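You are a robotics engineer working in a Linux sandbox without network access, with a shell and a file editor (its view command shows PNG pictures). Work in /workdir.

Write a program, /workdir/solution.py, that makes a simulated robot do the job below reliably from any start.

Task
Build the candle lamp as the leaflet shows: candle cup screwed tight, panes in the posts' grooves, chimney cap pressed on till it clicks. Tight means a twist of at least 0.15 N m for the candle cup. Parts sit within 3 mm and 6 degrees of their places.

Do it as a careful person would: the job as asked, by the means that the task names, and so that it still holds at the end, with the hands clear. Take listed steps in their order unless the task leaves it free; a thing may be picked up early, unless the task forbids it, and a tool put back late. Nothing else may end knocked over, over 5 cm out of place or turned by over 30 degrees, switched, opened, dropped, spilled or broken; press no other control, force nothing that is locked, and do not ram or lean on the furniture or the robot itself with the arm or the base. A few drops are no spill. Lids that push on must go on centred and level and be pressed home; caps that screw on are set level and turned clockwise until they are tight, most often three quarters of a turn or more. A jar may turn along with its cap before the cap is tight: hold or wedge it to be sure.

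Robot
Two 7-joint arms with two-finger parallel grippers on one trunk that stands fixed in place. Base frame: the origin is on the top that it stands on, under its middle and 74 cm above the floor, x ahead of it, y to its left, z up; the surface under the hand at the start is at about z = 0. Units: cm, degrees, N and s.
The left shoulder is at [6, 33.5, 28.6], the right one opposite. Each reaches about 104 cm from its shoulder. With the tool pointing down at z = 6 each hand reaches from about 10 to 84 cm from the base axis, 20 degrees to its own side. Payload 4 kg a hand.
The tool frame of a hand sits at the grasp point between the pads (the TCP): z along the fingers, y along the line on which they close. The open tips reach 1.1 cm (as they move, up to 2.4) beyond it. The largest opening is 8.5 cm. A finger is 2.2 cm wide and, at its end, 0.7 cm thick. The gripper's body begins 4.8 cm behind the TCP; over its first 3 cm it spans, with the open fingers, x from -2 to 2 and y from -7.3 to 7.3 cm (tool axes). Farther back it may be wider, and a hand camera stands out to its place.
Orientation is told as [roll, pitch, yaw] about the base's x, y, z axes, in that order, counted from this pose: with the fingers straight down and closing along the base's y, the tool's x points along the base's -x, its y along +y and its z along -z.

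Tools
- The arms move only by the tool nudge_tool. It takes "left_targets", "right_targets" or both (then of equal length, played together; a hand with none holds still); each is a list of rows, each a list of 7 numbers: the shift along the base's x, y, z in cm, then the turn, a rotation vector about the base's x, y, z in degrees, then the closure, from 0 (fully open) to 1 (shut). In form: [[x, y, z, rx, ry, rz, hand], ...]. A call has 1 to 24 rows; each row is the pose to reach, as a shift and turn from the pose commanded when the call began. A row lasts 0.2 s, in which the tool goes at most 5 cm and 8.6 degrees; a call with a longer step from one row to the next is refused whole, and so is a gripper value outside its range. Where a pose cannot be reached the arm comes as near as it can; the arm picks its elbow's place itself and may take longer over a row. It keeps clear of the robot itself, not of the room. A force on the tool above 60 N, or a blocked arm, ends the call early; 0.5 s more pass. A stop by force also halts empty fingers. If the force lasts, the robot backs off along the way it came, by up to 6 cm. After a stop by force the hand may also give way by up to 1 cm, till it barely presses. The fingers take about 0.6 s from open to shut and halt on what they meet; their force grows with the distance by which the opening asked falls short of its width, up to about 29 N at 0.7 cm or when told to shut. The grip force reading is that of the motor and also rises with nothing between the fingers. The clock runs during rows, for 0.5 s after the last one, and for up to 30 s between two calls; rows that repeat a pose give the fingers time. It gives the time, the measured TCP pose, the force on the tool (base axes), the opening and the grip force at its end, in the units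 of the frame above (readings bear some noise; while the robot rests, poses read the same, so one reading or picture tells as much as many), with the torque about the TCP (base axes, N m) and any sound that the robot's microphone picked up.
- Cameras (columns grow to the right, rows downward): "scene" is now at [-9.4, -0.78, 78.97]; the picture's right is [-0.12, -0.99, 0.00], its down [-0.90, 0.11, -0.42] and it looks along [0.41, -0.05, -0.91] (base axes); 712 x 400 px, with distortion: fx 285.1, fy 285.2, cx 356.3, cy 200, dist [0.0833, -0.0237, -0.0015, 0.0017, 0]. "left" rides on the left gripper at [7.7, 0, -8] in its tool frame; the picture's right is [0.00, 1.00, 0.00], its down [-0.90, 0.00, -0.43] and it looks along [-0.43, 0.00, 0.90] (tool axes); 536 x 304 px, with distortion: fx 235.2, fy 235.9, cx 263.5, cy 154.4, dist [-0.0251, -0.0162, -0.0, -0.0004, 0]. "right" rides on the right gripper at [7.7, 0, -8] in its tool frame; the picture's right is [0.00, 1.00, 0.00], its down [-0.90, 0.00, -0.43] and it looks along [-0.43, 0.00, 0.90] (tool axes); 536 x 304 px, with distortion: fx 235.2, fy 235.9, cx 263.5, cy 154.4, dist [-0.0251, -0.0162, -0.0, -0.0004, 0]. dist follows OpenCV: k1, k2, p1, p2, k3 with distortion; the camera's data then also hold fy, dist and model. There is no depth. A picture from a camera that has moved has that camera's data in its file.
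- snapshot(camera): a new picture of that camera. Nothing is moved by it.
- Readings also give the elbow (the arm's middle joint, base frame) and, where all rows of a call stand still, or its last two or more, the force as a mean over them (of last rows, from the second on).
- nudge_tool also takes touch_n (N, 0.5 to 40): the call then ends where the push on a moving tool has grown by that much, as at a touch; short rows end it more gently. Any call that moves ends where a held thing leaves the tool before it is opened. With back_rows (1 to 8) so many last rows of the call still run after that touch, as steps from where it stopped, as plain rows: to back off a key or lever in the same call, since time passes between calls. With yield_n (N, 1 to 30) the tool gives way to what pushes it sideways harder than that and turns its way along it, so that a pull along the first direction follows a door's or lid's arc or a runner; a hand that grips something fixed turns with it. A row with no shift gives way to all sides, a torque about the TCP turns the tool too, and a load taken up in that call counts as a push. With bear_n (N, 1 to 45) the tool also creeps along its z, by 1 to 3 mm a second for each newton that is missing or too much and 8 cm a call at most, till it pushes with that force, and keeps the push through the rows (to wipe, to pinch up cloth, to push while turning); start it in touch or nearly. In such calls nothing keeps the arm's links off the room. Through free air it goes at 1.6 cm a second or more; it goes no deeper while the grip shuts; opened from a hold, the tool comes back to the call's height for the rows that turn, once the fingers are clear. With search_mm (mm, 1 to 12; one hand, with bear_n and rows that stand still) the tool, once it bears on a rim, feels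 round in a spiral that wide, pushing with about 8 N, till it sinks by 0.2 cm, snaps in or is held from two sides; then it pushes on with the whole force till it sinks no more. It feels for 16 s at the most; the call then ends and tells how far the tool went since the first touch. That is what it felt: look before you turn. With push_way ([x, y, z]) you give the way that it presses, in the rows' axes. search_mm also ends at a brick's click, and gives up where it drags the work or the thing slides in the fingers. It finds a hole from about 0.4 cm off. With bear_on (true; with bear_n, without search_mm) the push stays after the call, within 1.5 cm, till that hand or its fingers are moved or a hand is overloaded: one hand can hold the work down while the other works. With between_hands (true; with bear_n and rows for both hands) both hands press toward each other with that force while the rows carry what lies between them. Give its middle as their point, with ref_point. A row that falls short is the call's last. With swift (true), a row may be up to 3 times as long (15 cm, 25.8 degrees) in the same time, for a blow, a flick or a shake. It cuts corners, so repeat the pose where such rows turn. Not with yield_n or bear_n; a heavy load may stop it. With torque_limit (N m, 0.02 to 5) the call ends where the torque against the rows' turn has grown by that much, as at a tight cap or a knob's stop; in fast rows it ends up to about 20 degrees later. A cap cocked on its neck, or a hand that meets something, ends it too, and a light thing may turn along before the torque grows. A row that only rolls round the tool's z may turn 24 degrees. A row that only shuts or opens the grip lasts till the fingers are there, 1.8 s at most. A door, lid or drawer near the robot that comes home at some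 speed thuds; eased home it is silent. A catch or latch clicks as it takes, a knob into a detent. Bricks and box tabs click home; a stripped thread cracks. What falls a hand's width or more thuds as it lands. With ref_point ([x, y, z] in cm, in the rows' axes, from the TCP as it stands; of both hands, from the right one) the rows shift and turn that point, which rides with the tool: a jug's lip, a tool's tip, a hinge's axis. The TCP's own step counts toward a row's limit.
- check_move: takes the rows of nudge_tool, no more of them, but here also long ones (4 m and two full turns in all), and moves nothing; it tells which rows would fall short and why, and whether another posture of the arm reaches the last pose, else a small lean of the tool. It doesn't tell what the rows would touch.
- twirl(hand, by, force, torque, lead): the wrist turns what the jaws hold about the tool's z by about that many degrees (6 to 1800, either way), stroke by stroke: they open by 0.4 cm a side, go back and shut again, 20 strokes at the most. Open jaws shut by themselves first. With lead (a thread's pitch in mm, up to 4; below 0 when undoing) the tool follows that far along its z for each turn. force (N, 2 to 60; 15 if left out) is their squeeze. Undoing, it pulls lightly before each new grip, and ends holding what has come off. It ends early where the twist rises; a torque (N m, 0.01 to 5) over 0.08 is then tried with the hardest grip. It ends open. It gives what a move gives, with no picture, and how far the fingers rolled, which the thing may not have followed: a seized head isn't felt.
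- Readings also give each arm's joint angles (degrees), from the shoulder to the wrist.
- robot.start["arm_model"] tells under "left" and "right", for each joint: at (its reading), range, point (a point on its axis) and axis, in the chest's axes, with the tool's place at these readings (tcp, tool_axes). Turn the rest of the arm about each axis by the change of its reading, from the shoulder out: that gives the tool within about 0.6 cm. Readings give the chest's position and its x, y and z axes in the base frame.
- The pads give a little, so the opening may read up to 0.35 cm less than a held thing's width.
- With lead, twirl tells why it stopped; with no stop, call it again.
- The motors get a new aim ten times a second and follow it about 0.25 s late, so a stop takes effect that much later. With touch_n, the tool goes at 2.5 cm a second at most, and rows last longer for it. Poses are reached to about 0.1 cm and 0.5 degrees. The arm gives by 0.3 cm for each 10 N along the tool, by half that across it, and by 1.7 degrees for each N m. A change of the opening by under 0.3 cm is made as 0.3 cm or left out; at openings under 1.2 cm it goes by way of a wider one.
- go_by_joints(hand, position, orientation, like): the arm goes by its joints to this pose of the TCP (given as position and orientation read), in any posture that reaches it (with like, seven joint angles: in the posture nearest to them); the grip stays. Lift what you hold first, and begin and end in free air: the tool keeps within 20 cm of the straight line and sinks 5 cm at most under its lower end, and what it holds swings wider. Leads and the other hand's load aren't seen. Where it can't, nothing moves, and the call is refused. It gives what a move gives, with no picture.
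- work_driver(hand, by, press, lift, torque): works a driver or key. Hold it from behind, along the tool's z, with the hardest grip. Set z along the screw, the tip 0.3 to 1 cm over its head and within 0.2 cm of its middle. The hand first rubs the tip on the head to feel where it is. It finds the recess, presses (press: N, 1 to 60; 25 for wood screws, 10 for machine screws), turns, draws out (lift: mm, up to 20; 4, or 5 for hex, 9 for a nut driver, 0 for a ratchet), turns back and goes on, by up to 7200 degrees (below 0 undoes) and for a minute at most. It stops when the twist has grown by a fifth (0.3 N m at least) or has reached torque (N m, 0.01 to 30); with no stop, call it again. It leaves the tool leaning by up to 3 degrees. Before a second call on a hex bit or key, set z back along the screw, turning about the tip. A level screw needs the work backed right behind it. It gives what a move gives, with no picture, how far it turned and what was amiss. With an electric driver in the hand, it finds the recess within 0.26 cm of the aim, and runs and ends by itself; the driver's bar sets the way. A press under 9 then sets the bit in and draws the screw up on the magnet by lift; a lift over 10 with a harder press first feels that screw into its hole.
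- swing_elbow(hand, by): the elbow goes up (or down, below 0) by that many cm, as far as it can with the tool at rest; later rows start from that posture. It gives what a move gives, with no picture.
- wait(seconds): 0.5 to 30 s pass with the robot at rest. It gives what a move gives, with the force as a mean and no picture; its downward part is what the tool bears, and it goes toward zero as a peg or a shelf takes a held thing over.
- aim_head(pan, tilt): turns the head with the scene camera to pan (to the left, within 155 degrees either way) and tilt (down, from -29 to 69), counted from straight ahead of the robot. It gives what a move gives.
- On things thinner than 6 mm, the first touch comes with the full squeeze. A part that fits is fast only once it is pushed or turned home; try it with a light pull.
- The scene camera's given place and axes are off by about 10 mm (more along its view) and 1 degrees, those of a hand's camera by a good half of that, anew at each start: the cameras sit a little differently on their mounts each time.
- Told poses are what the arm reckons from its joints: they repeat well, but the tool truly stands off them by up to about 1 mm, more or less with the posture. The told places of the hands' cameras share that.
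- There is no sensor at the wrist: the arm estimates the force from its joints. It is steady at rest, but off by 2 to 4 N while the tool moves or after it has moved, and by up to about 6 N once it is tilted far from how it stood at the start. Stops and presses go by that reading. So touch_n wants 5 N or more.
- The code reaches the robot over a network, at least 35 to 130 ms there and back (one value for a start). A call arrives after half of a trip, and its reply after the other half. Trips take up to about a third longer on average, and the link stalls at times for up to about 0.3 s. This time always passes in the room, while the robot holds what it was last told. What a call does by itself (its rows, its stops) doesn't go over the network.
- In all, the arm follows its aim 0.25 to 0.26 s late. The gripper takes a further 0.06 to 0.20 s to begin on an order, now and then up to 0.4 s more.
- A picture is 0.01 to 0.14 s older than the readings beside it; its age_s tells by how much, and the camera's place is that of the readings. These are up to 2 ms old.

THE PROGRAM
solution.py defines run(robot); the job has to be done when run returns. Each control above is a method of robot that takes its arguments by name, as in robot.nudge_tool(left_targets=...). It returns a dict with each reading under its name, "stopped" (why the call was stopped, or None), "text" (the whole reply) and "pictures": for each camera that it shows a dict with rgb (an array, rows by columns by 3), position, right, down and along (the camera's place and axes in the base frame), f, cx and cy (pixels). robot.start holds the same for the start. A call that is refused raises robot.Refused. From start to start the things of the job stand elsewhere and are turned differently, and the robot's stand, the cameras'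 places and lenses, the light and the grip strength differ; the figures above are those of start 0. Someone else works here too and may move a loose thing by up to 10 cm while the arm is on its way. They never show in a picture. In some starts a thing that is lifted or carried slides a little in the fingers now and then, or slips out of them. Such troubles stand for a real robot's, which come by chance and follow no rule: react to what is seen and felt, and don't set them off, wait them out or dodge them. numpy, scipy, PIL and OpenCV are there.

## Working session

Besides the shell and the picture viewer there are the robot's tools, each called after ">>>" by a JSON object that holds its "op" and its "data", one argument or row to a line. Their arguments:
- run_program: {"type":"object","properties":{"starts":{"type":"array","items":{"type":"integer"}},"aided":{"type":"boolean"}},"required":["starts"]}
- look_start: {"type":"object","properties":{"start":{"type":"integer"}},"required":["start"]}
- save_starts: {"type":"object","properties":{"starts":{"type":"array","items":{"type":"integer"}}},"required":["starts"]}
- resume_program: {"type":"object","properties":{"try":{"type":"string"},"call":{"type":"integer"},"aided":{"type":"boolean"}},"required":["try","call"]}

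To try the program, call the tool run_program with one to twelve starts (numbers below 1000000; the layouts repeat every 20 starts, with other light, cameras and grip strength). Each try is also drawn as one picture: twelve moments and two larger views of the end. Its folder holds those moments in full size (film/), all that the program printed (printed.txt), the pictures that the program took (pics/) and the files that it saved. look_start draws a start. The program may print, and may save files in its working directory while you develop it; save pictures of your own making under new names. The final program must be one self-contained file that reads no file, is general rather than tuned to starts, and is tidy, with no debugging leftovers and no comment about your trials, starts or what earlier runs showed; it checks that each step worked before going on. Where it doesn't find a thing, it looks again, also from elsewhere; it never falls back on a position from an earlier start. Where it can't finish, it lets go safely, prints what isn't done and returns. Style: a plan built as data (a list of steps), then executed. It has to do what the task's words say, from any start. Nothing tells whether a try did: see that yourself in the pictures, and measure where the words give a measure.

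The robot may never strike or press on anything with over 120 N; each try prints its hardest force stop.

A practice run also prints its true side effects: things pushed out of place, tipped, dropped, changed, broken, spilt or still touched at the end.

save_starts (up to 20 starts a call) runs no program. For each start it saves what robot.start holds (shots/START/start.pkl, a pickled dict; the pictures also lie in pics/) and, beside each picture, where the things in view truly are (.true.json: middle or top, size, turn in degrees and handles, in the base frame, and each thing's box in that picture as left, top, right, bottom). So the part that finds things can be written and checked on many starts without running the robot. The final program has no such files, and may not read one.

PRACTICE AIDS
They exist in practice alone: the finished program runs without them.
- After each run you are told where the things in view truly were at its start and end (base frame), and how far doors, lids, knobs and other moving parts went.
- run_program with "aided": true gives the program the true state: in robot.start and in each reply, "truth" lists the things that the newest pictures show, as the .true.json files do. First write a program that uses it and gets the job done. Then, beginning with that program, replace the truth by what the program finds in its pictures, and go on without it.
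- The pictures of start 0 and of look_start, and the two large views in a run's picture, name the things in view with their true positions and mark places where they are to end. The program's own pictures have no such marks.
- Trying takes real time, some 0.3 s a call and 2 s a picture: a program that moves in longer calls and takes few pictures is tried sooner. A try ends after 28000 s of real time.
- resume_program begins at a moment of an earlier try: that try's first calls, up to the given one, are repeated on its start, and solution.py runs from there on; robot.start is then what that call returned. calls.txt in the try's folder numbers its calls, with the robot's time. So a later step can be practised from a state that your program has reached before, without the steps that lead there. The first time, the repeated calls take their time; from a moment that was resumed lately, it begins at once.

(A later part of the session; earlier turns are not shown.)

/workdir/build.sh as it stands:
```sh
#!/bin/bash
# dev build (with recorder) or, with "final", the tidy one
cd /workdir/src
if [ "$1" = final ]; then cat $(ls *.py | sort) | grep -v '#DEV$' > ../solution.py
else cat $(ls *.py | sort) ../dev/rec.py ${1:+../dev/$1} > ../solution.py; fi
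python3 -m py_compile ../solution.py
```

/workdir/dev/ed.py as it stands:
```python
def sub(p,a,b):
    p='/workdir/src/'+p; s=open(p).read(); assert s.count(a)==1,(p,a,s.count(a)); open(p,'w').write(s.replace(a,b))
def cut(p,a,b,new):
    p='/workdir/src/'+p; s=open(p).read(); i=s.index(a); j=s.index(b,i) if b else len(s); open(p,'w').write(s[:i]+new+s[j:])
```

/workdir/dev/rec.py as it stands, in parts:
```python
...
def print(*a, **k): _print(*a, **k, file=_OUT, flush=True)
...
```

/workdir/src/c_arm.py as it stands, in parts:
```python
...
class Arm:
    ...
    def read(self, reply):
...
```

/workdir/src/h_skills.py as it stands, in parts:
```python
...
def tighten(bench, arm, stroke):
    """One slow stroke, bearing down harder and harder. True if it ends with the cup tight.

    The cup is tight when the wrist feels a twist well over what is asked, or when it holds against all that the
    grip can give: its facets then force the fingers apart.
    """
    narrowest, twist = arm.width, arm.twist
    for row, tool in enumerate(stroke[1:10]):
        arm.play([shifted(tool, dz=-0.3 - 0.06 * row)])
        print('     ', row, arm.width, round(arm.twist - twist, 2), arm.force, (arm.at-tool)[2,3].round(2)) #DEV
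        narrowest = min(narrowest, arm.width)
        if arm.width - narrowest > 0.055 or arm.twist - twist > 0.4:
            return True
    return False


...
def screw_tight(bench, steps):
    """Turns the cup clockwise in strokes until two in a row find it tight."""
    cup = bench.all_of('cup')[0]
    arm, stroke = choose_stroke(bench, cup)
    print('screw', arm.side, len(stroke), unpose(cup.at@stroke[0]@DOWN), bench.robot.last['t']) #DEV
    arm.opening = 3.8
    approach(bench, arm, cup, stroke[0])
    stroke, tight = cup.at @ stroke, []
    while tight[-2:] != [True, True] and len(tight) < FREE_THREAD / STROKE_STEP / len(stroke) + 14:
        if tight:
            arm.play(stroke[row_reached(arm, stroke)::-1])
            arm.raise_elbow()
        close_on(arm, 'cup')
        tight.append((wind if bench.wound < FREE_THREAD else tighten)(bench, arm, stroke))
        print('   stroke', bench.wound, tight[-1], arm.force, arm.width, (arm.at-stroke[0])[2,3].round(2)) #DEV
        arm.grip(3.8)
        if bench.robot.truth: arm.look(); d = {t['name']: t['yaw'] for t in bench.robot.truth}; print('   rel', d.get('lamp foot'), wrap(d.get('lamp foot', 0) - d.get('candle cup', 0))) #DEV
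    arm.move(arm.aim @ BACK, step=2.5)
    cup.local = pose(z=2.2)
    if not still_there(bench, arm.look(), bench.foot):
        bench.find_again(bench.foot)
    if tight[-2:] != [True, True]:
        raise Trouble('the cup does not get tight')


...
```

>>> {"op": "run_program", "data": {
  "starts": [29,31,32,38,39,23],
  "aided": true
}}

```text
start 29: the program ran to its end; ended at 247 s after 132 calls; force stops 0; side effects: none; picture: runs/028_start29/film.png
truly, at the start (base frame, cm): lamp foot middle [23.9, -7.1, 1.7], turned 93.0 degrees; drip dish middle [40.8, -10.2, 0.5], turned -73.0 degrees; lamp candle middle [34.1, -7.4, 2.5], turned 178.0 degrees; grooved post middle [21.0, 2.9, 8.2], turned 87.0 degrees; grooved post middle [26.2, 6.7, 8.2], turned 177.0 degrees; grooved post middle [31.0, 2.4, 8.2], turned 87.0 degrees; grooved post middle [36.2, 6.2, 8.2], turned 87.0 degrees; amber pane middle [23.3, -20.7, 6.9], turned -86.0 degrees; amber pane middle [28.5, -20.3, 6.9], turned -86.0 degrees; amber pane middle [33.3, -20.0, 6.9], turned -86.0 degrees; amber pane middle [38.3, -19.6, 6.9], turned -86.0 degrees; lamp top frame middle [24.2, -35.7, 0.6], turned -88.0 degrees; lamp roof middle [38.4, 16.8, 3.3], turned -178.0 degrees; candle cup middle [10.9, -12.7, 1.5], turned -47.0 degrees; chimney cap middle [13.6, -22.8, 1.1], turned -104.0 degrees; lamp leaflet middle [58.5, -11.5, 13.3], turned -91.0 degrees
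truly, at the end (base frame, cm): lamp foot middle [23.9, -7.0, 1.7], turned 92.0 degrees; drip dish middle [24.0, -7.0, 2.4], turned -51.0 degrees; lamp candle middle [34.1, -7.4, 2.5], turned 178.0 degrees; grooved post middle [21.0, 2.9, 8.2], turned 87.0 degrees; grooved post middle [26.2, 6.7, 8.2], turned 177.0 degrees; grooved post middle [31.0, 2.4, 8.2], turned 87.0 degrees; grooved post middle [36.2, 6.2, 8.2], turned 87.0 degrees; amber pane middle [23.3, -20.7, 6.9], turned -86.0 degrees; amber pane middle [28.5, -20.3, 6.9], turned -86.0 degrees; amber pane middle [33.3, -20.0, 6.9], turned -86.0 degrees; amber pane middle [38.3, -19.6, 6.9], turned -86.0 degrees; lamp top frame middle [24.2, -35.7, 0.6], turned -88.0 degrees; lamp roof middle [38.4, 16.8, 3.3], turned -178.0 degrees; candle cup middle [23.9, -7.0, 3.7], turned -52.0 degrees; chimney cap middle [13.6, -22.8, 1.1], turned -104.0 degrees; carousel vane middle [44.3, -45.8, 2.9], turned 0.0 degrees

start 31: the program ran to its end; ended at 239 s after 131 calls; force stops 0; side effects: none; picture: runs/028_start31/film.png
truly, at the start (base frame, cm): lamp foot middle [36.1, -38.9, 1.7], turned -8.0 degrees; drip dish middle [23.4, -39.4, 0.5], turned 61.0 degrees; lamp candle middle [27.0, -65.4, 2.5], turned 54.0 degrees; grooved post middle [25.5, -28.2, 8.2], turned 88.0 degrees; grooved post middle [30.6, -24.3, 8.2], turned 178.0 degrees; grooved post middle [35.5, -28.5, 8.2], turned 88.0 degrees; grooved post middle [40.6, -24.7, 8.2], turned 88.0 degrees; amber pane middle [24.4, -51.5, 6.9], turned -90.0 degrees; amber pane middle [29.6, -51.5, 6.9], turned -90.0 degrees; amber pane middle [34.4, -51.6, 6.9], turned -90.0 degrees; amber pane middle [39.4, -51.6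, 6.9], turned -90.0 degrees; lamp top frame middle [10.0, -62.0, 0.6], turned -138.0 degrees; lamp roof middle [37.9, -14.1, 3.3], turned -89.0 degrees; candle cup middle [13.5, -24.1, 1.5], turned -22.0 degrees; chimney cap middle [15.0, -36.5, 1.1], turned -141.0 degrees; pane holder middle [32.0, -51.5, 1.4], turned -90.0 degrees
truly, at the end (base frame, cm): lamp foot middle [36.6, -38.8, 1.7], turned -22.0 degrees; drip dish middle [36.6, -38.9, 2.4], turned 79.0 degrees; lamp candle middle [27.0, -65.4, 2.5], turned 54.0 degrees; grooved post middle [25.5, -28.2, 8.2], turned 88.0 degrees; grooved post middle [30.6, -24.3, 8.2], turned 178.0 degrees; grooved post middle [35.5, -28.5, 8.2], turned 88.0 degrees; grooved post middle [40.6, -24.7, 8.2], turned 88.0 degrees; amber pane middle [24.4, -51.5, 6.9], turned -90.0 degrees; amber pane middle [29.6, -51.5, 6.9], turned -90.0 degrees; amber pane middle [34.4, -51.6, 6.9], turned -90.0 degrees; amber pane middle [39.4, -51.6, 6.9], turned -90.0 degrees; lamp top frame middle [10.0, -62.0, 0.6], turned -138.0 degrees; lamp roof middle [37.9, -14.1, 3.3], turned -89.0 degrees; candle cup middle [36.6, -38.8, 3.7], turned -51.0 degrees; chimney cap middle [15.0, -36.5, 1.1], turned -141.0 degrees; lamp leaflet middle [57.2, -30.4, 13.3], turned -92.0 degrees

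start 32: the program ran to its end; ended at 304 s after 157 calls; force stops 0; side effects: none; picture: runs/028_start32/film.png
truly, at the start (base frame, cm): lamp foot middle [29.5, -8.0, 1.7], turned -90.0 degrees; drip dish middle [44.3, -0.6, 0.5], turned -91.0 degrees; lamp candle middle [45.2, -33.1, 2.5], turned -172.0 degrees; grooved post middle [19.7, 2.2, 8.2], turned 87.0 degrees; grooved post middle [24.9, 5.9, 8.2], turned 177.0 degrees; grooved post middle [29.7, 1.7, 8.2], turned 87.0 degrees; grooved post middle [34.9, 5.4, 8.2], turned 87.0 degrees; amber pane middle [22.3, -19.8, 6.9], turned -93.0 degrees; amber pane middle [27.5, -20.1, 6.9], turned -93.0 degrees; amber pane middle [32.3, -20.3, 6.9], turned -93.0 degrees; amber pane middle [37.3, -20.6, 6.9], turned -93.0 degrees; lamp top frame middle [23.1, -35.7, 0.6], turned -92.0 degrees; lamp roof middle [37.5, 17.8, 3.3], turned -86.0 degrees; candle cup middle [44.0, 7.3, 1.5], turned -158.0 degrees; chimney cap middle [42.3, -10.9, 1.1], turned -76.0 degrees; lamp leaflet middle [59.9, -6.7, 13.3], turned -89.0 degrees
truly, at the end (base frame, cm): lamp foot middle [29.6, -8.1, 1.7], turned -106.0 degrees; drip dish middle [29.6, -8.1, 2.4], turned -84.0 degrees; lamp candle middle [45.2, -33.1, 2.5], turned -172.0 degrees; grooved post middle [19.7, 2.2, 8.2], turned 87.0 degrees; grooved post middle [24.9, 5.9, 8.2], turned 177.0 degrees; grooved post middle [29.7, 1.7, 8.2], turned 87.0 degrees; grooved post middle [34.9, 5.4, 8.2], turned 87.0 degrees; amber pane middle [22.3, -19.8, 6.9], turned -93.0 degrees; amber pane middle [27.5, -20.1, 6.9], turned -93.0 degrees; amber pane middle [32.3, -20.3, 6.9], turned -93.0 degrees; amber pane middle [37.3, -20.6, 6.9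], turned -93.0 degrees; lamp top frame middle [23.1, -35.7, 0.6], turned -92.0 degrees; lamp roof middle [37.5, 17.8, 3.3], turned -86.0 degrees; candle cup middle [29.6, -8.1, 3.7], turned 172.0 degrees; chimney cap middle [42.3, -10.9, 1.1], turned -76.0 degrees; carousel vane middle [44.3, -45.8, 2.9], turned 0.0 degrees

start 38: the program ran to its end; ended at 264 s after 163 calls; force stops 0; side effects: none; picture: runs/028_start38/film.png
truly, at the start (base frame, cm): lamp foot middle [26.4, -36.6, 1.7], turned -86.0 degrees; drip dish middle [43.9, -34.1, 0.5], turned -154.0 degrees; lamp candle middle [37.2, -35.4, 2.5], turned -10.0 degrees; grooved post middle [12.9, -26.7, 8.2], turned 89.0 degrees; grooved post middle [18.0, -22.8, 8.2], turned 179.0 degrees; grooved post middle [22.9, -26.9, 8.2], turned 89.0 degrees; grooved post middle [28.0, -23.0, 8.2], turned 89.0 degrees; amber pane middle [23.9, -51.8, 6.9], turned -89.0 degrees; amber pane middle [29.2, -51.7, 6.9], turned -89.0 degrees; amber pane middle [33.9, -51.6, 6.9], turned -89.0 degrees; amber pane middle [38.9, -51.6, 6.9], turned -89.0 degrees; lamp top frame middle [9.4, -61.9, 0.6], turned -142.0 degrees; lamp roof middle [37.6, -12.2, 3.3], turned -97.0 degrees; candle cup middle [44.4, -42.6, 1.5], turned 67.0 degrees; fondue fork middle [26.6, -4.8, 9.3], turned -90.0 degrees; fondue fork middle [26.6, 0.8, 9.3], turned -90.0 degrees
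truly, at the end (base frame, cm): lamp foot middle [26.5, -36.5, 1.7], turned -88.0 degrees; drip dish middle [26.5, -36.5, 2.4], turned -151.0 degrees; lamp candle middle [37.2, -35.4, 2.5], turned -10.0 degrees; grooved post middle [12.9, -26.7, 8.2], turned 89.0 degrees; grooved post middle [18.0, -22.8, 8.2], turned 179.0 degrees; grooved post middle [22.9, -26.9, 8.2], turned 89.0 degrees; grooved post middle [28.0, -23.0, 8.2], turned 89.0 degrees; amber pane middle [23.9, -51.8, 6.9], turned -89.0 degrees; amber pane middle [29.2, -51.7, 6.9], turned -89.0 degrees; amber pane middle [33.9, -51.6, 6.9], turned -89.0 degrees; amber pane middle [38.9, -51.6, 6.9], turned -89.0 degrees; lamp top frame middle [9.4, -61.9, 0.6], turned -142.0 degrees; lamp roof middle [37.6, -12.2, 3.3], turned -97.0 degrees; candle cup middle [26.5, -36.5, 3.7], turned -61.0 degrees; chimney cap middle [11.4, -46.0, 1.1], turned 31.0 degrees; fondue fork middle [26.6, -4.8, 9.3], turned -90.0 degrees

start 39: the program ran to its end; ended at 245 s after 138 calls; force stops 0; side effects: none; picture: runs/028_start39/film.png
truly, at the start (base frame, cm): lamp foot middle [29.3, 40.9, 1.7], turned -92.0 degrees; drip dish middle [44.8, 55.3, 0.5], turned 128.0 degrees; lamp candle middle [43.9, 36.1, 2.5], turned -53.0 degrees; grooved post middle [22.7, 53.8, 8.2], turned 90.0 degrees; grooved post middle [27.7, 57.8, 8.2], turned -180.0 degrees; grooved post middle [32.7, 53.8, 8.2], turned 90.0 degrees; grooved post middle [37.7, 57.8, 8.2], turned 90.0 degrees; amber pane middle [23.9, 28.7, 6.9], turned -90.0 degrees; amber pane middle [29.1, 28.7, 6.9], turned -90.0 degrees; amber pane middle [33.9, 28.7, 6.9], turned -90.0 degrees; amber pane middle [38.9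, 28.7, 6.9], turned -90.0 degrees; lamp top frame middle [7.0, 19.2, 0.6], turned -169.0 degrees; lamp roof middle [38.5, 68.1, 3.3], turned -90.0 degrees; candle cup middle [40.6, 44.8, 1.5], turned 15.0 degrees; chimney cap middle [10.2, 42.8, 1.1], turned 5.0 degrees; warmer leg middle [21.1, 80.8, 5.6], turned -90.0 degrees
truly, at the end (base frame, cm): lamp foot middle [29.3, 40.8, 1.7], turned -93.0 degrees; drip dish middle [29.3, 40.8, 2.4], turned 143.0 degrees; lamp candle middle [43.9, 36.1, 2.5], turned -53.0 degrees; grooved post middle [22.7, 53.8, 8.2], turned 90.0 degrees; grooved post middle [27.7, 57.8, 8.2], turned -180.0 degrees; grooved post middle [32.7, 53.8, 8.2], turned 90.0 degrees; grooved post middle [37.7, 57.8, 8.2], turned 90.0 degrees; amber pane middle [23.9, 28.7, 6.9], turned -90.0 degrees; amber pane middle [29.1, 28.7, 6.9], turned -90.0 degrees; amber pane middle [33.9, 28.7, 6.9], turned -90.0 degrees; amber pane middle [38.9, 28.7, 6.9], turned -90.0 degrees; lamp top frame middle [7.0, 19.2, 0.6], turned -169.0 degrees; lamp roof middle [38.5, 68.1, 3.3], turned -90.0 degrees; candle cup middle [29.3, 40.8, 3.7], turned -35.0 degrees; chimney cap middle [10.2, 42.8, 1.1], turned 5.0 degrees; carousel vane middle [44.4, 4.2, 2.9], turned 0.0 degrees

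start 23: the program ran to its end; ended at 260 s after 150 calls; force stops 0; side effects: none; picture: runs/028_start23/film.png
truly, at the start (base frame, cm): lamp foot middle [29.5, -8.0, 1.7], turned -90.0 degrees; drip dish middle [41.3, -7.8, 0.5], turned 45.0 degrees; lamp candle middle [14.7, 7.8, 2.5], turned 40.0 degrees; grooved post middle [20.4, 1.6, 8.2], turned 92.0 degrees; grooved post middle [25.3, 5.7, 8.2], turned -178.0 degrees; grooved post middle [30.4, 1.9, 8.2], turned 92.0 degrees; grooved post middle [35.3, 6.0, 8.2], turned 92.0 degrees; amber pane middle [23.2, -22.4, 6.9], turned -93.0 degrees; amber pane middle [28.4, -22.6, 6.9], turned -93.0 degrees; amber pane middle [33.2, -22.9, 6.9], turned -93.0 degrees; amber pane middle [38.2, -23.1, 6.9], turned -93.0 degrees; lamp top frame middle [24.3, -36.0, 0.6], turned -176.0 degrees; lamp roof middle [49.3, 17.5, 3.3], turned -86.0 degrees; candle cup middle [14.6, -13.1, 1.5], turned 79.0 degrees; chimney cap middle [1.9, -15.2, 1.1], turned 82.0 degrees; lamp leaflet middle [57.4, -13.9, 13.3], turned -87.0 degrees
truly, at the end (base frame, cm): lamp foot middle [29.4, -8.0, 1.7], turned -90.0 degrees; drip dish middle [29.4, -8.0, 2.4], turned 45.0 degrees; lamp candle middle [14.7, 7.8, 2.5], turned 40.0 degrees; grooved post middle [20.4, 1.6, 8.2], turned 92.0 degrees; grooved post middle [25.3, 5.7, 8.2], turned -178.0 degrees; grooved post middle [30.4, 1.9, 8.2], turned 92.0 degrees; grooved post middle [35.3, 6.0, 8.2], turned 92.0 degrees; amber pane middle [23.2, -22.4, 6.9], turned -93.0 degrees; amber pane middle [28.4, -22.6, 6.9], turned -93.0 degrees; amber pane middle [33.2, -22.9, 6.9], turned -93.0 degrees; amber pane middle [38.2, -23.1, 6.9], turned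 -93.0 degrees; lamp top frame middle [24.3, -36.0, 0.6], turned -176.0 degrees; lamp roof middle [49.3, 17.5, 3.3], turned -86.0 degrees; candle cup middle [29.4, -8.0, 3.7], turned 65.0 degrees; chimney cap middle [1.9, -15.2, 1.1], turned 82.0 degrees; carousel vane middle [44.3, -45.8, 2.9], turned 0.0 degrees
```

```bash
cd /workdir; for s in 29 31 32 38 39 23; do echo == $s; python3 - <<EOF
import re
T=open('runs/028_start$s/out.txt').read()
print([l for l in T.split('\n') if 'true up' in l or 'retry' in l])
T=T[T.index('screw '):].split('\n')
o=''
for l in T:
    w=l.split()
    if not w: continue
    if w[0]=='stroke': o+=' | S%s %s'%(w[1],w[2][0])
    elif w[0]=='rel': o+=' foot %s rel %s'%(w[1],w[2])+('\n' if 'S10' in o[-40:] and ' T' in o[-30:] else '')
    elif w[0].isdigit(): o+=' (%s %s)'%(w[1],w[2])
    else: o+=' '+l.strip()+'\n'
print(o)
EOF
done
```

```text
== 29
[]
 screw left 22 [  23.93   -7.      6.18 -149.18    0.      0.  ] 129.6
 sight foot 0.81 [-0.03  0.03 -0.02]
 grip 2.6
 | S168.0 F foot 93.0 rel -56.0 grip 2.68
 | S336.0 F foot 93.0 rel 112.0 grip 2.64
 | S504.0 F foot 93.0 rel -80.0 grip 2.68
 | S672.0 F foot 93.0 rel 88.0 grip 2.68
 | S840.0 F foot 93.0 rel -105.0 grip 2.64
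 | S1008.0 F foot 93.0 rel 63.0 grip 2.68
 | S1032.0 F foot 93.0 rel 88.0 grip 2.68
 (2.68 0.0) (2.68 -0.07) (2.68 0.04) (2.68 -0.01) (2.68 -0.04) (2.6 -0.1) (2.6 0.08) (2.6 0.07) (2.64 0.16) | S1032.0 F foot 93.0 rel 143.0 grip 2.68
 (2.6 0.12) (2.68 0.08) | S1032.0 T foot 93.0 rel 144.0
 grip 2.68
 (2.6 0.1) (2.68 -0.01) | S1032.0 T foot 92.0 rel 144.0
 sight foot 0.84 [-0.01  0.1  -0.34]
 The lamp is built.

== 31
[]
 screw right 22 [  36.08  -38.9     6.18 -120.13    0.      0.  ] 122.6
 sight foot 0.78 [ 0.04  0.05 -0.01]
 grip 2.67
 | S168.0 F foot -8.0 rel -172.0 grip 2.6
 | S336.0 F foot -8.0 rel -4.0 grip 2.67
 | S504.0 F foot -8.0 rel 164.0 grip 2.67
 | S672.0 F foot -9.0 rel -35.0 grip 2.67
 | S840.0 F foot -8.0 rel 135.0 grip 2.67
 | S1008.0 F foot -8.0 rel -64.0 grip 2.67
 | S1032.0 F foot -9.0 rel -41.0 grip 2.67
 (2.67 -0.07) (2.67 0.07) (2.67 0.12) (2.67 0.19) (2.67 0.15) (2.65 0.21) (2.65 0.18) (2.65 0.15) (2.6 0.21) | S1032.0 F foot -9.0 rel 19.0 grip 2.67
 (2.65 -0.14) (2.6 0.03) (2.65 0.03) (2.67 0.01) | S1032.0 T foot -8.0 rel 28.0
 grip 2.67
 (2.67 0.09) (2.67 -0.07) (2.6 -0.01) (2.6 0.14) (2.65 0.17) (2.67 0.06) | S1032.0 T foot -22.0 rel 29.0
 sight foot 0.75 [  0.43   0.11 -13.77]
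 The lamp is built.

== 32
['   retry: the fingers miss the dish', '   retry: the dish has moved']
 screw left 22 [  29.42   -8.03    6.18 -128.08    0.      0.  ] 188.8
 sight foot 0.84 [ 0.02 -0.04 -0.  ]
 grip 2.69
 | S168.0 F foot -90.0 rel -126.0 grip 2.59
 | S336.0 F foot -90.0 rel 42.0 grip 2.69
 | S504.0 F foot -90.0 rel -150.0 grip 2.69
 | S672.0 F foot -90.0 rel 18.0 grip 2.62
 | S840.0 F foot -90.0 rel -174.0 grip 2.69
 | S1008.0 F foot -90.0 rel -6.0 grip 2.59
 | S1032.0 F foot -90.0 rel 17.0 grip 2.62
 (2.62 -0.07) (2.62 -0.12) (2.62 0.04) (2.62 -0.13) (2.62 -0.1) (2.62 0.03) (2.62 0.37) (2.69 0.17) | S1032.0 T foot -90.0 rel 80.0
 grip 2.62
 (2.62 0.13) (2.62 0.04) (2.69 0.21) | S1032.0 T foot -106.0 rel 82.0
 sight foot 0.8 [  0.11  -0.06 -16.07]
 The lamp is built.

== 38
[]
 screw right 11 [  26.64  -36.39    6.16 -156.08   -8.      0.  ] 129.8
 sight foot 0.89 [ 0.01 -0.04  0.02]
 grip 2.62
 | S80.0 F foot -86.0 rel 43.0 grip 2.7
 | S160.0 F foot -87.0 rel 122.0 grip 2.7
 | S240.0 F foot -87.0 rel -160.0 grip 2.62
 | S320.0 F foot -87.0 rel -80.0 grip 2.7
 | S400.0 F foot -87.0 rel 0.0 grip 2.7
 | S480.0 F foot -87.0 rel 77.0 grip 2.7
 | S560.0 F foot -87.0 rel 158.0 grip 2.7
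 | S640.0 F foot -87.0 rel -122.0 grip 2.62
 | S720.0 F foot -87.0 rel -43.0 grip 2.7
 | S800.0 F foot -87.0 rel 38.0 grip 2.7
 | S880.0 F foot -87.0 rel 118.0 grip 2.62
 | S960.0 F foot -88.0 rel -165.0 grip 2.7
 | S1032.0 F foot -88.0 rel -92.0 grip 2.62
 (2.62 -0.04) (2.62 0.01) (2.62 -0.1) (2.62 -0.07) (2.62 0.07) (2.58 0.02) (2.58 0.04) (2.58 0.22) (2.62 0.05) | S1032.0 F foot -88.0 rel -32.0 grip 2.62
 (2.58 0.39) (2.7 0.32) | S1032.0 T foot -88.0 rel -28.0
 grip 2.7
 (2.58 -0.2) (2.62 0.01) (2.7 0.06) | S1032.0 T foot -88.0 rel -27.0
 sight foot 0.86 [ 0.11  0.05 -1.76]
 The lamp is built.

== 39
[]
 screw left 22 [ 29.35  40.88   6.18 -42.52   0.     0.  ] 119.9
 sight foot 0.75 [ 0.04 -0.05  0.01]
 grip 2.61
 | S168.0 F foot -92.0 rel 103.0 grip 2.69
 | S336.0 F foot -92.0 rel -89.0 grip 2.65
 | S504.0 F foot -92.0 rel 77.0 grip 2.69
 | S672.0 F foot -92.0 rel -113.0 grip 2.69
 | S840.0 F foot -92.0 rel 50.0 grip 2.65
 | S1008.0 F foot -92.0 rel -138.0 grip 2.69
 | S1032.0 F foot -92.0 rel -113.0 grip 2.69
 (2.69 -0.07) (2.69 -0.01) (2.61 0.04) (2.61 -0.03) (2.61 -0.06) (2.61 0.03) (2.61 0.04) (2.65 0.19) (2.69 0.1) | S1032.0 T foot -93.0 rel -63.0
 grip 2.65
 (2.65 0.3) (2.69 0.26) (2.69 0.22) (2.65 0.24) (2.65 0.38) (2.69 0.32) (2.69 0.13) (2.65 0.19) (2.65 0.28) | S1032.0 F foot -93.0 rel -58.0 grip 2.69
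 (2.61 0.09) (2.69 0.24) | S1032.0 T foot -93.0 rel -58.0
 grip 2.69
 (2.61 0.12) (2.69 0.21) | S1032.0 T foot -93.0 rel -58.0
 sight foot 0.74 [-0.03 -0.02 -0.78]
 The lamp is built.

== 23
['   retry: the dish does not look seated']
 screw left 22 [  29.44   -7.91    6.18 -136.11    0.      0.  ] 141.0
 sight foot 0.7 [ 0.   -0.04  0.02]
 grip 2.68
 | S168.0 F foot -90.0 rel -1.0 grip 2.64
 | S336.0 F foot -89.0 rel 167.0 grip 2.68
 | S504.0 F foot -90.0 rel -26.0 grip 2.64
 | S672.0 F foot -90.0 rel 142.0 grip 2.68
 | S840.0 F foot -90.0 rel -51.0 grip 2.68
 | S1008.0 F foot -90.0 rel 117.0 grip 2.64
 | S1032.0 F foot -90.0 rel 141.0 grip 2.68
 (2.68 0.04) (2.68 -0.01) (2.68 0.22) (2.68 0.07) (2.68 0.14) (2.68 0.18) (2.68 0.08) (2.68 0.1) (2.6 0.28) | S1032.0 F foot -90.0 rel -166.0 grip 2.68
 (2.64 0.06) (2.6 0.45) | S1032.0 T foot -90.0 rel -164.0
 grip 2.68
 (2.68 0.07) (2.6 0.12) (2.64 0.23) (2.68 0.16) | S1032.0 T foot -90.0 rel -155.0
 sight foot 0.71 [ 0.02  0.02 -0.36]
 The lamp is built.
```

```bash
cd /workdir/dev && grep -h -B6 -A1 "dish does not look" ../runs/028_start23/out.txt; python3 - <<'EOF'
from ed import *
sub('h_skills.py',"until two in a row","until three in a row")
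sub('h_skills.py',"while tight[-2:] != [True, True] and","while sum(tight[-3:]) < 3 and")
sub('h_skills.py',"if tight[-2:] != [True, True]:","if sum(tight[-3:]) < 3:")
sub('h_skills.py',"len(stroke) + 14","len(stroke) + 16")
s=open('/workdir/src/h_skills.py').read()
open('/workdir/src/h_skills.py','w').write(''.join(l for l in s.splitlines(True) if "print('   rel'" not in l and "print('     ', row" not in l))
EOF
cd .. && ./build.sh
```

```text
   sight foot 0.87 [0.07 0.03 0.13]
   in hand dish 0.55 0.57 [0. 0. 0.] 0.0
   poke [-0.01 -0.02 -0.01] [0.4 0.  3.1]
     aim [0. 0.] got [-0.01 -0.02]
   sight foot 0.84 [-0.  0. -0.]
   placed 0.52 [ 0.06 -0.06 -0.6   0.    4.03  0.07]
   retry: the dish does not look seated
drip dish over the stud left 0.0 [29.51 -7.98  4.33 19.91  0.    0.  ] 99.4
```

>>> {"op": "run_program", "data": {
  "starts": [29,31,35,39,38,30,27,23],
  "aided": true
}}

```text
start 29: the program ran to its end; ended at 837 s after 492 calls; force stops 0; side effects: none; picture: runs/029_start29/film.png
truly, at the start (base frame, cm): lamp foot middle [23.9, -7.1, 1.7], turned 93.0 degrees; drip dish middle [40.8, -10.2, 0.5], turned -73.0 degrees; lamp candle middle [34.1, -7.4, 2.5], turned 178.0 degrees; grooved post middle [21.0, 2.9, 8.2], turned 87.0 degrees; grooved post middle [26.2, 6.7, 8.2], turned 177.0 degrees; grooved post middle [31.0, 2.4, 8.2], turned 87.0 degrees; grooved post middle [36.2, 6.2, 8.2], turned 87.0 degrees; amber pane middle [23.3, -20.7, 6.9], turned -86.0 degrees; amber pane middle [28.5, -20.3, 6.9], turned -86.0 degrees; amber pane middle [33.3, -20.0, 6.9], turned -86.0 degrees; amber pane middle [38.3, -19.6, 6.9], turned -86.0 degrees; lamp top frame middle [24.2, -35.7, 0.6], turned -88.0 degrees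; lamp roof middle [38.4, 16.8, 3.3], turned -178.0 degrees; candle cup middle [10.9, -12.7, 1.5], turned -47.0 degrees; chimney cap middle [13.6, -22.8, 1.1], turned -104.0 degrees; lamp leaflet middle [58.5, -11.5, 13.3], turned -91.0 degrees
truly, at the end (base frame, cm): lamp foot middle [23.9, -7.1, 1.7], turned 91.0 degrees; drip dish middle [24.0, -7.1, 2.4], turned -52.0 degrees; lamp candle middle [23.9, -7.1, 6.3], turned 179.0 degrees; grooved post middle [25.8, 2.6, 6.7], turned 88.0 degrees; grooved post middle [26.2, 6.6, 8.2], turned 178.0 degrees; grooved post middle [31.9, 2.4, 8.2], turned 88.0 degrees; grooved post middle [36.2, 6.2, 8.2], turned 87.0 degrees; amber pane middle [23.3, -20.7, 6.9], turned -86.0 degrees; amber pane middle [28.5, -20.3, 6.9], turned -86.0 degrees; amber pane middle [33.3, -20.0, 6.9], turned -86.0 degrees; amber pane middle [38.3, -19.6, 6.9], turned -86.0 degrees; lamp top frame middle [24.2, -35.7, 0.6], turned -88.0 degrees; lamp roof middle [38.4, 16.8, 3.3], turned -178.0 degrees; candle cup middle [23.9, -7.1, 3.7], turned -53.0 degrees; chimney cap middle [13.6, -22.8, 1.1], turned -104.0 degrees; fondue leaflet middle [49.5, 48.0, 13.3], turned -90.0 degrees

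start 31: the program ran to its end; ended at 650 s after 352 calls; force stops 0; side effects: none; picture: runs/029_start31/film.png
truly, at the start (base frame, cm): lamp foot middle [36.1, -38.9, 1.7], turned -8.0 degrees; drip dish middle [23.4, -39.4, 0.5], turned 61.0 degrees; lamp candle middle [27.0, -65.4, 2.5], turned 54.0 degrees; grooved post middle [25.5, -28.2, 8.2], turned 88.0 degrees; grooved post middle [30.6, -24.3, 8.2], turned 178.0 degrees; grooved post middle [35.5, -28.5, 8.2], turned 88.0 degrees; grooved post middle [40.6, -24.7, 8.2], turned 88.0 degrees; amber pane middle [24.4, -51.5, 6.9], turned -90.0 degrees; amber pane middle [29.6, -51.5, 6.9], turned -90.0 degrees; amber pane middle [34.4, -51.6, 6.9], turned -90.0 degrees; amber pane middle [39.4, -51.6, 6.9], turned -90.0 degrees; lamp top frame middle [10.0, -62.0, 0.6], turned -138.0 degrees; lamp roof middle [37.9, -14.1, 3.3], turned -89.0 degrees; candle cup middle [13.5, -24.1, 1.5], turned -22.0 degrees; chimney cap middle [15.0, -36.5, 1.1], turned -141.0 degrees; pane holder middle [32.0, -51.5, 1.4], turned -90.0 degrees
truly, at the end (base frame, cm): lamp foot middle [36.1, -38.8, 1.7], turned -24.0 degrees; drip dish middle [36.2, -38.8, 2.4], turned 58.0 degrees; grooved post middle [41.6, -36.7, 7.8], turned 156.0 degrees; grooved post middle [30.7, -40.8, 7.8], turned -24.0 degrees; grooved post middle [38.2, -44.2, 7.8], turned 66.0 degrees; grooved post middle [34.1, -33.3, 7.8], turned -114.0 degrees; amber pane middle [32.4, -37.0, 7.7], turned 66.0 degrees; amber pane middle [37.8, -35.0, 7.7], turned -24.0 degrees; amber pane middle [39.9, -40.5, 7.7], turned -114.0 degrees; lamp top frame middle [36.1, -38.8, 14.1], turned -114.0 degrees; lamp roof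 middle [36.1, -38.7, 17.2], turned -114.0 degrees; chimney cap middle [36.1, -38.7, 20.6], turned -163.0 degrees; lamp leaflet middle [57.2, -30.4, 13.3], turned -92.0 degrees; post holder middle [33.1, -26.4, 1.2], turned -92.0 degrees; pane holder middle [32.0, -51.5, 1.4], turned -90.0 degrees; fondue leaflet middle [49.5, 18.0, 13.3], turned -90.0 degrees

start 35: the program ran to its end; ended at 768 s after 392 calls; force stops 0; side effects: none; picture: runs/029_start35/film.png
truly, at the start (base frame, cm): lamp foot middle [29.5, 2.0, 1.7], turned -90.0 degrees; drip dish middle [40.4, 12.3, 0.5], turned -118.0 degrees; lamp candle middle [33.7, -21.0, 2.5], turned 61.0 degrees; grooved post middle [18.1, 11.4, 8.2], turned 89.0 degrees; grooved post middle [23.2, 15.3, 8.2], turned 179.0 degrees; grooved post middle [28.1, 11.2, 8.2], turned 89.0 degrees; grooved post middle [33.2, 15.1, 8.2], turned 89.0 degrees; amber pane middle [21.4, -11.1, 6.9], turned -87.0 degrees; amber pane middle [26.6, -10.9, 6.9], turned -87.0 degrees; amber pane middle [31.4, -10.6, 6.9], turned -87.0 degrees; amber pane middle [36.4, -10.4, 6.9], turned -87.0 degrees; lamp top frame middle [19.5, -25.0, 0.6], turned -117.0 degrees; lamp roof middle [41.0, 25.9, 3.3], turned -88.0 degrees; candle cup middle [43.5, -19.6, 1.5], turned 7.0 degrees; chimney cap middle [45.2, -12.6, 1.1], turned 86.0 degrees; lamp leaflet middle [59.4, 2.0, 13.3], turned -90.0 degrees
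truly, at the end (base frame, cm): lamp foot middle [29.7, 1.9, 1.7], turned -109.0 degrees; grooved post middle [24.4, -0.7, 7.8], turned -19.0 degrees; grooved post middle [32.2, -3.3, 7.8], turned 71.0 degrees; grooved post middle [34.9, 4.5, 7.8], turned 160.0 degrees; grooved post middle [27.1, 7.1, 7.8], turned -109.0 degrees; amber pane middle [33.5, 0.5, 7.7], turned -109.0 degrees; amber pane middle [28.3, -1.9, 7.7], turned 161.0 degrees; amber pane middle [25.8, 3.3, 7.7], turned 71.0 degrees; lamp top frame middle [29.7, 1.9, 14.1], turned -109.0 degrees; lamp roof middle [29.7, 2.0, 17.2], turned -109.0 degrees; chimney cap middle [29.7, 2.0, 20.6], turned 67.0 degrees; post holder middle [25.7, 13.2, 1.2], turned -91.0 degrees; pane holder middle [29.0, -10.7, 1.4], turned -87.0 degrees; carousel platter middle [24.0, -39.0, 9.3], turned -90.0 degrees; carousel base middle [28.2, -58.0, 0.9], turned -90.0 degrees; carousel vane middle [44.4, -54.7, 2.9], turned 0.0 degrees

start 39: the program ran to its end; ended at 630 s after 337 calls; force stops 0; side effects: none; picture: runs/029_start39/film.png
truly, at the start (base frame, cm): lamp foot middle [29.3, 40.9, 1.7], turned -92.0 degrees; drip dish middle [44.8, 55.3, 0.5], turned 128.0 degrees; lamp candle middle [43.9, 36.1, 2.5], turned -53.0 degrees; grooved post middle [22.7, 53.8, 8.2], turned 90.0 degrees; grooved post middle [27.7, 57.8, 8.2], turned -180.0 degrees; grooved post middle [32.7, 53.8, 8.2], turned 90.0 degrees; grooved post middle [37.7, 57.8, 8.2], turned 90.0 degrees; amber pane middle [23.9, 28.7, 6.9], turned -90.0 degrees; amber pane middle [29.1, 28.7, 6.9], turned -90.0 degrees; amber pane middle [33.9, 28.7, 6.9], turned -90.0 degrees; amber pane middle [38.9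, 28.7, 6.9], turned -90.0 degrees; lamp top frame middle [7.0, 19.2, 0.6], turned -169.0 degrees; lamp roof middle [38.5, 68.1, 3.3], turned -90.0 degrees; candle cup middle [40.6, 44.8, 1.5], turned 15.0 degrees; chimney cap middle [10.2, 42.8, 1.1], turned 5.0 degrees; warmer leg middle [21.1, 80.8, 5.6], turned -90.0 degrees
truly, at the end (base frame, cm): lamp foot middle [29.5, 40.8, 1.7], turned -96.0 degrees; grooved post middle [25.0, 37.2, 7.8], turned -6.0 degrees; grooved post middle [33.2, 36.3, 7.8], turned 84.0 degrees; grooved post middle [34.1, 44.5, 7.8], turned 174.0 degrees; grooved post middle [25.9, 45.4, 7.8], turned -96.0 degrees; amber pane middle [25.4, 41.4, 7.7], turned 84.0 degrees; amber pane middle [29.1, 36.8, 7.7], turned 174.0 degrees; amber pane middle [33.7, 40.4, 7.7], turned -96.0 degrees; lamp top frame middle [29.6, 40.9, 14.1], turned -96.0 degrees; lamp roof middle [29.6, 40.9, 17.2], turned -6.0 degrees; chimney cap middle [29.6, 40.9, 20.7], turned 89.0 degrees; pane holder middle [31.5, 28.7, 1.4], turned -90.0 degrees; carousel vane middle [44.3, -27.3, 2.9], turned 0.0 degrees; post holder middle [30.2, 55.8, 1.2], turned -90.0 degrees; carousel vane middle [44.3, -21.0, 2.9], turned 0.0 degrees; lamp leaflet middle [59.4, 42.0, 13.3], turned -90.0 degrees

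start 38: the program ran to its end; ended at 871 s after 491 calls; force stops 0; side effects: none; picture: runs/029_start38/film.png
truly, at the start (base frame, cm): lamp foot middle [26.4, -36.6, 1.7], turned -86.0 degrees; drip dish middle [43.9, -34.1, 0.5], turned -154.0 degrees; lamp candle middle [37.2, -35.4, 2.5], turned -10.0 degrees; grooved post middle [12.9, -26.7, 8.2], turned 89.0 degrees; grooved post middle [18.0, -22.8, 8.2], turned 179.0 degrees; grooved post middle [22.9, -26.9, 8.2], turned 89.0 degrees; grooved post middle [28.0, -23.0, 8.2], turned 89.0 degrees; amber pane middle [23.9, -51.8, 6.9], turned -89.0 degrees; amber pane middle [29.2, -51.7, 6.9], turned -89.0 degrees; amber pane middle [33.9, -51.6, 6.9], turned -89.0 degrees; amber pane middle [38.9, -51.6, 6.9], turned -89.0 degrees; lamp top frame middle [9.4, -61.9, 0.6], turned -142.0 degrees; lamp roof middle [37.6, -12.2, 3.3], turned -97.0 degrees; candle cup middle [44.4, -42.6, 1.5], turned 67.0 degrees; fondue fork middle [26.6, -4.8, 9.3], turned -90.0 degrees; fondue fork middle [26.6, 0.8, 9.3], turned -90.0 degrees
truly, at the end (base frame, cm): lamp foot middle [26.8, -36.5, 1.7], turned -113.0 degrees; drip dish middle [26.8, -36.4, 2.4], turned -155.0 degrees; lamp candle middle [26.8, -36.5, 6.3], turned -13.0 degrees; grooved post middle [21.4, -38.6, 7.8], turned -23.0 degrees; grooved post middle [32.2, -34.4, 7.8], turned 156.0 degrees; grooved post middle [24.7, -31.1, 7.8], turned -113.0 degrees; grooved post middle [28.9, -41.9, 7.8], turned 67.0 degrees; amber pane middle [25.2, -40.3, 7.7], turned -23.0 degrees; amber pane middle [28.4, -32.7, 7.7], turned -23.0 degrees; amber pane middle [30.5, -38.2, 7.7], turned -113.0 degrees; amber pane middle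 [23.1, -34.8, 7.7], turned 67.0 degrees; lamp top frame middle [26.9, -36.5, 14.1], turned -23.0 degrees; lamp roof middle [26.9, -36.5, 17.2], turned 67.0 degrees; candle cup middle [26.8, -36.5, 3.7], turned -86.0 degrees; chimney cap middle [26.9, -36.5, 20.6], turned -171.0 degrees; post holder middle [20.4, -24.7, 1.2], turned -91.0 degrees

start 30: the program ran to its end; ended at 708 s after 412 calls; force stops 0; side effects: none; picture: runs/029_start30/film.png
truly, at the start (base frame, cm): lamp foot middle [29.9, -36.9, 1.7], turned -97.0 degrees; drip dish middle [40.8, -30.2, 0.5], turned -91.0 degrees; lamp candle middle [54.5, -11.6, 2.5], turned -148.0 degrees; grooved post middle [13.4, -26.6, 8.2], turned 93.0 degrees; grooved post middle [18.1, -22.4, 8.2], turned -177.0 degrees; grooved post middle [23.4, -26.1, 8.2], turned 93.0 degrees; grooved post middle [28.1, -21.8, 8.2], turned 93.0 degrees; amber pane middle [23.9, -51.3, 6.9], turned -90.0 degrees; amber pane middle [29.1, -51.3, 6.9], turned -90.0 degrees; amber pane middle [33.9, -51.3, 6.9], turned -90.0 degrees; amber pane middle [38.9, -51.3, 6.9], turned -90.0 degrees; lamp top frame middle [10.9, -50.2, 0.6], turned 163.0 degrees; lamp roof middle [38.5, -12.2, 3.3], turned -92.0 degrees; candle cup middle [43.6, -37.3, 1.5], turned -148.0 degrees; chimney cap middle [25.1, -62.9, 1.1], turned -153.0 degrees; fondue fork middle [26.6, -4.8, 9.3], turned -90.0 degrees
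truly, at the end (base frame, cm): lamp foot middle [30.0, -36.7, 1.7], turned -107.0 degrees; drip dish middle [30.0, -36.7, 2.4], turned -130.0 degrees; lamp candle middle [30.0, -36.7, 6.3], turned 75.0 degrees; grooved post middle [24.9, -39.4, 7.8], turned -17.0 degrees; grooved post middle [18.2, -22.4, 8.2], turned -177.0 degrees; grooved post middle [23.4, -26.1, 8.2], turned 93.0 degrees; grooved post middle [28.4, -28.5, 3.3], turned 95.0 degrees; amber pane middle [23.9, -51.3, 6.9], turned -90.0 degrees; amber pane middle [29.1, -51.3, 6.9], turned -90.0 degrees; amber pane middle [33.9, -51.3, 6.9], turned -90.0 degrees; amber pane middle [38.9, -51.3, 6.9], turned -90.0 degrees; lamp top frame middle [10.9, -50.2, 0.6], turned 163.0 degrees; lamp roof middle [38.5, -12.2, 3.3], turned -92.0 degrees; candle cup middle [30.0, -36.7, 3.7], turned 177.0 degrees; chimney cap middle [25.1, -62.9, 1.1], turned -153.0 degrees; fondue fork middle [26.6, -4.8, 9.3], turned -90.0 degrees

start 27: the program ran to its end; ended at 670 s after 345 calls; force stops 0; side effects: none; picture: runs/029_start27/film.png
truly, at the start (base frame, cm): lamp foot middle [26.3, -9.8, 1.7], turned -67.0 degrees; drip dish middle [39.0, -9.5, 0.5], turned 139.0 degrees; lamp candle middle [12.3, 7.1, 2.5], turned 36.0 degrees; grooved post middle [21.0, 2.6, 8.2], turned 90.0 degrees; grooved post middle [26.0, 6.6, 8.2], turned 180.0 degrees; grooved post middle [31.0, 2.6, 8.2], turned 90.0 degrees; grooved post middle [36.0, 6.6, 8.2], turned 90.0 degrees; amber pane middle [24.8, -25.8, 6.9], turned -82.0 degrees; amber pane middle [30.0, -25.1, 6.9], turned -82.0 degrees; amber pane middle [34.7, -24.4, 6.9], turned -82.0 degrees; amber pane middle [39.7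, -23.8, 6.9], turned -82.0 degrees; lamp top frame middle [0.4, -15.8, 0.6], turned 16.0 degrees; lamp roof middle [39.5, 17.0, 3.3], turned 93.0 degrees; candle cup middle [14.7, -3.7, 1.5], turned 63.0 degrees; chimney cap middle [26.8, 17.6, 1.1], turned 96.0 degrees; lamp leaflet middle [59.3, -1.5, 13.3], turned -91.0 degrees
truly, at the end (base frame, cm): lamp foot middle [26.2, -10.1, 1.7], turned -71.0 degrees; lamp candle middle [26.2, -10.1, 6.3], turned 55.0 degrees; grooved post middle [23.6, -15.3, 7.8], turned 20.0 degrees; grooved post middle [31.4, -12.6, 7.8], turned 109.0 degrees; grooved post middle [28.7, -4.8, 7.8], turned -161.0 degrees; grooved post middle [21.0, -7.5, 7.8], turned -71.0 degrees; amber pane middle [22.2, -11.3, 7.7], turned -71.0 degrees; amber pane middle [24.8, -6.1, 7.7], turned 19.0 degrees; amber pane middle [30.1, -8.7, 7.7], turned -71.0 degrees; lamp top frame middle [26.2, -10.0, 14.1], turned 109.0 degrees; lamp roof middle [26.1, -10.0, 17.2], turned -161.0 degrees; chimney cap middle [26.1, -10.0, 20.6], turned -155.0 degrees; fondue leaflet middle [49.5, 48.0, 13.3], turned -90.0 degrees; fondue fork middle [26.6, 30.8, 9.3], turned -90.0 degrees; warmer leg middle [21.1, 30.8, 5.6], turned -90.0 degrees; post holder middle [28.5, 4.6, 1.2], turned -90.0 degrees

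start 23: the program ran to its end; ended at 700 s after 375 calls; force stops 0; side effects: none; picture: runs/029_start23/film.png
truly, at the start (base frame, cm): lamp foot middle [29.5, -8.0, 1.7], turned -90.0 degrees; drip dish middle [41.3, -7.8, 0.5], turned 45.0 degrees; lamp candle middle [14.7, 7.8, 2.5], turned 40.0 degrees; grooved post middle [20.4, 1.6, 8.2], turned 92.0 degrees; grooved post middle [25.3, 5.7, 8.2], turned -178.0 degrees; grooved post middle [30.4, 1.9, 8.2], turned 92.0 degrees; grooved post middle [35.3, 6.0, 8.2], turned 92.0 degrees; amber pane middle [23.2, -22.4, 6.9], turned -93.0 degrees; amber pane middle [28.4, -22.6, 6.9], turned -93.0 degrees; amber pane middle [33.2, -22.9, 6.9], turned -93.0 degrees; amber pane middle [38.2, -23.1, 6.9], turned -93.0 degrees; lamp top frame middle [24.3, -36.0, 0.6], turned -176.0 degrees; lamp roof middle [49.3, 17.5, 3.3], turned -86.0 degrees; candle cup middle [14.6, -13.1, 1.5], turned 79.0 degrees; chimney cap middle [1.9, -15.2, 1.1], turned 82.0 degrees; lamp leaflet middle [57.4, -13.9, 13.3], turned -87.0 degrees
truly, at the end (base frame, cm): lamp foot middle [29.5, -7.9, 1.7], turned -94.0 degrees; grooved post middle [25.1, -11.7, 7.8], turned -3.0 degrees; grooved post middle [25.6, -3.5, 7.8], turned -94.0 degrees; amber pane middle [25.3, -7.5, 7.7], turned 86.0 degrees; lamp roof middle [29.5, -7.9, 17.2], turned 86.0 degrees; chimney cap middle [29.5, -7.8, 20.7], turned -102.0 degrees; post holder middle [27.9, 3.8, 1.2], turned -88.0 degrees; carousel hub middle [17.7, -58.0, 1.3], turned -90.0 degrees; carousel platter middle [24.0, -49.0, 9.3], turned -90.0 degrees; pane holder middle [30.7, -22.7, 1.4], turned -93.0 degrees; lamp leaflet middle [57.4,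 -13.9, 13.3], turned -87.0 degrees; carousel base middle [28.2, -68.0, 0.9], turned -90.0 degrees; platter holder middle [24.0, -49.0, 1.2], turned -90.0 degrees; carousel crossbar middle [33.5, -48.0, 0.6], turned -88.0 degrees; carousel vane middle [44.3, -64.7, 2.9], turned 0.0 degrees; carousel vane middle [44.3, -58.4, 2.9], turned 0.0 degrees
```

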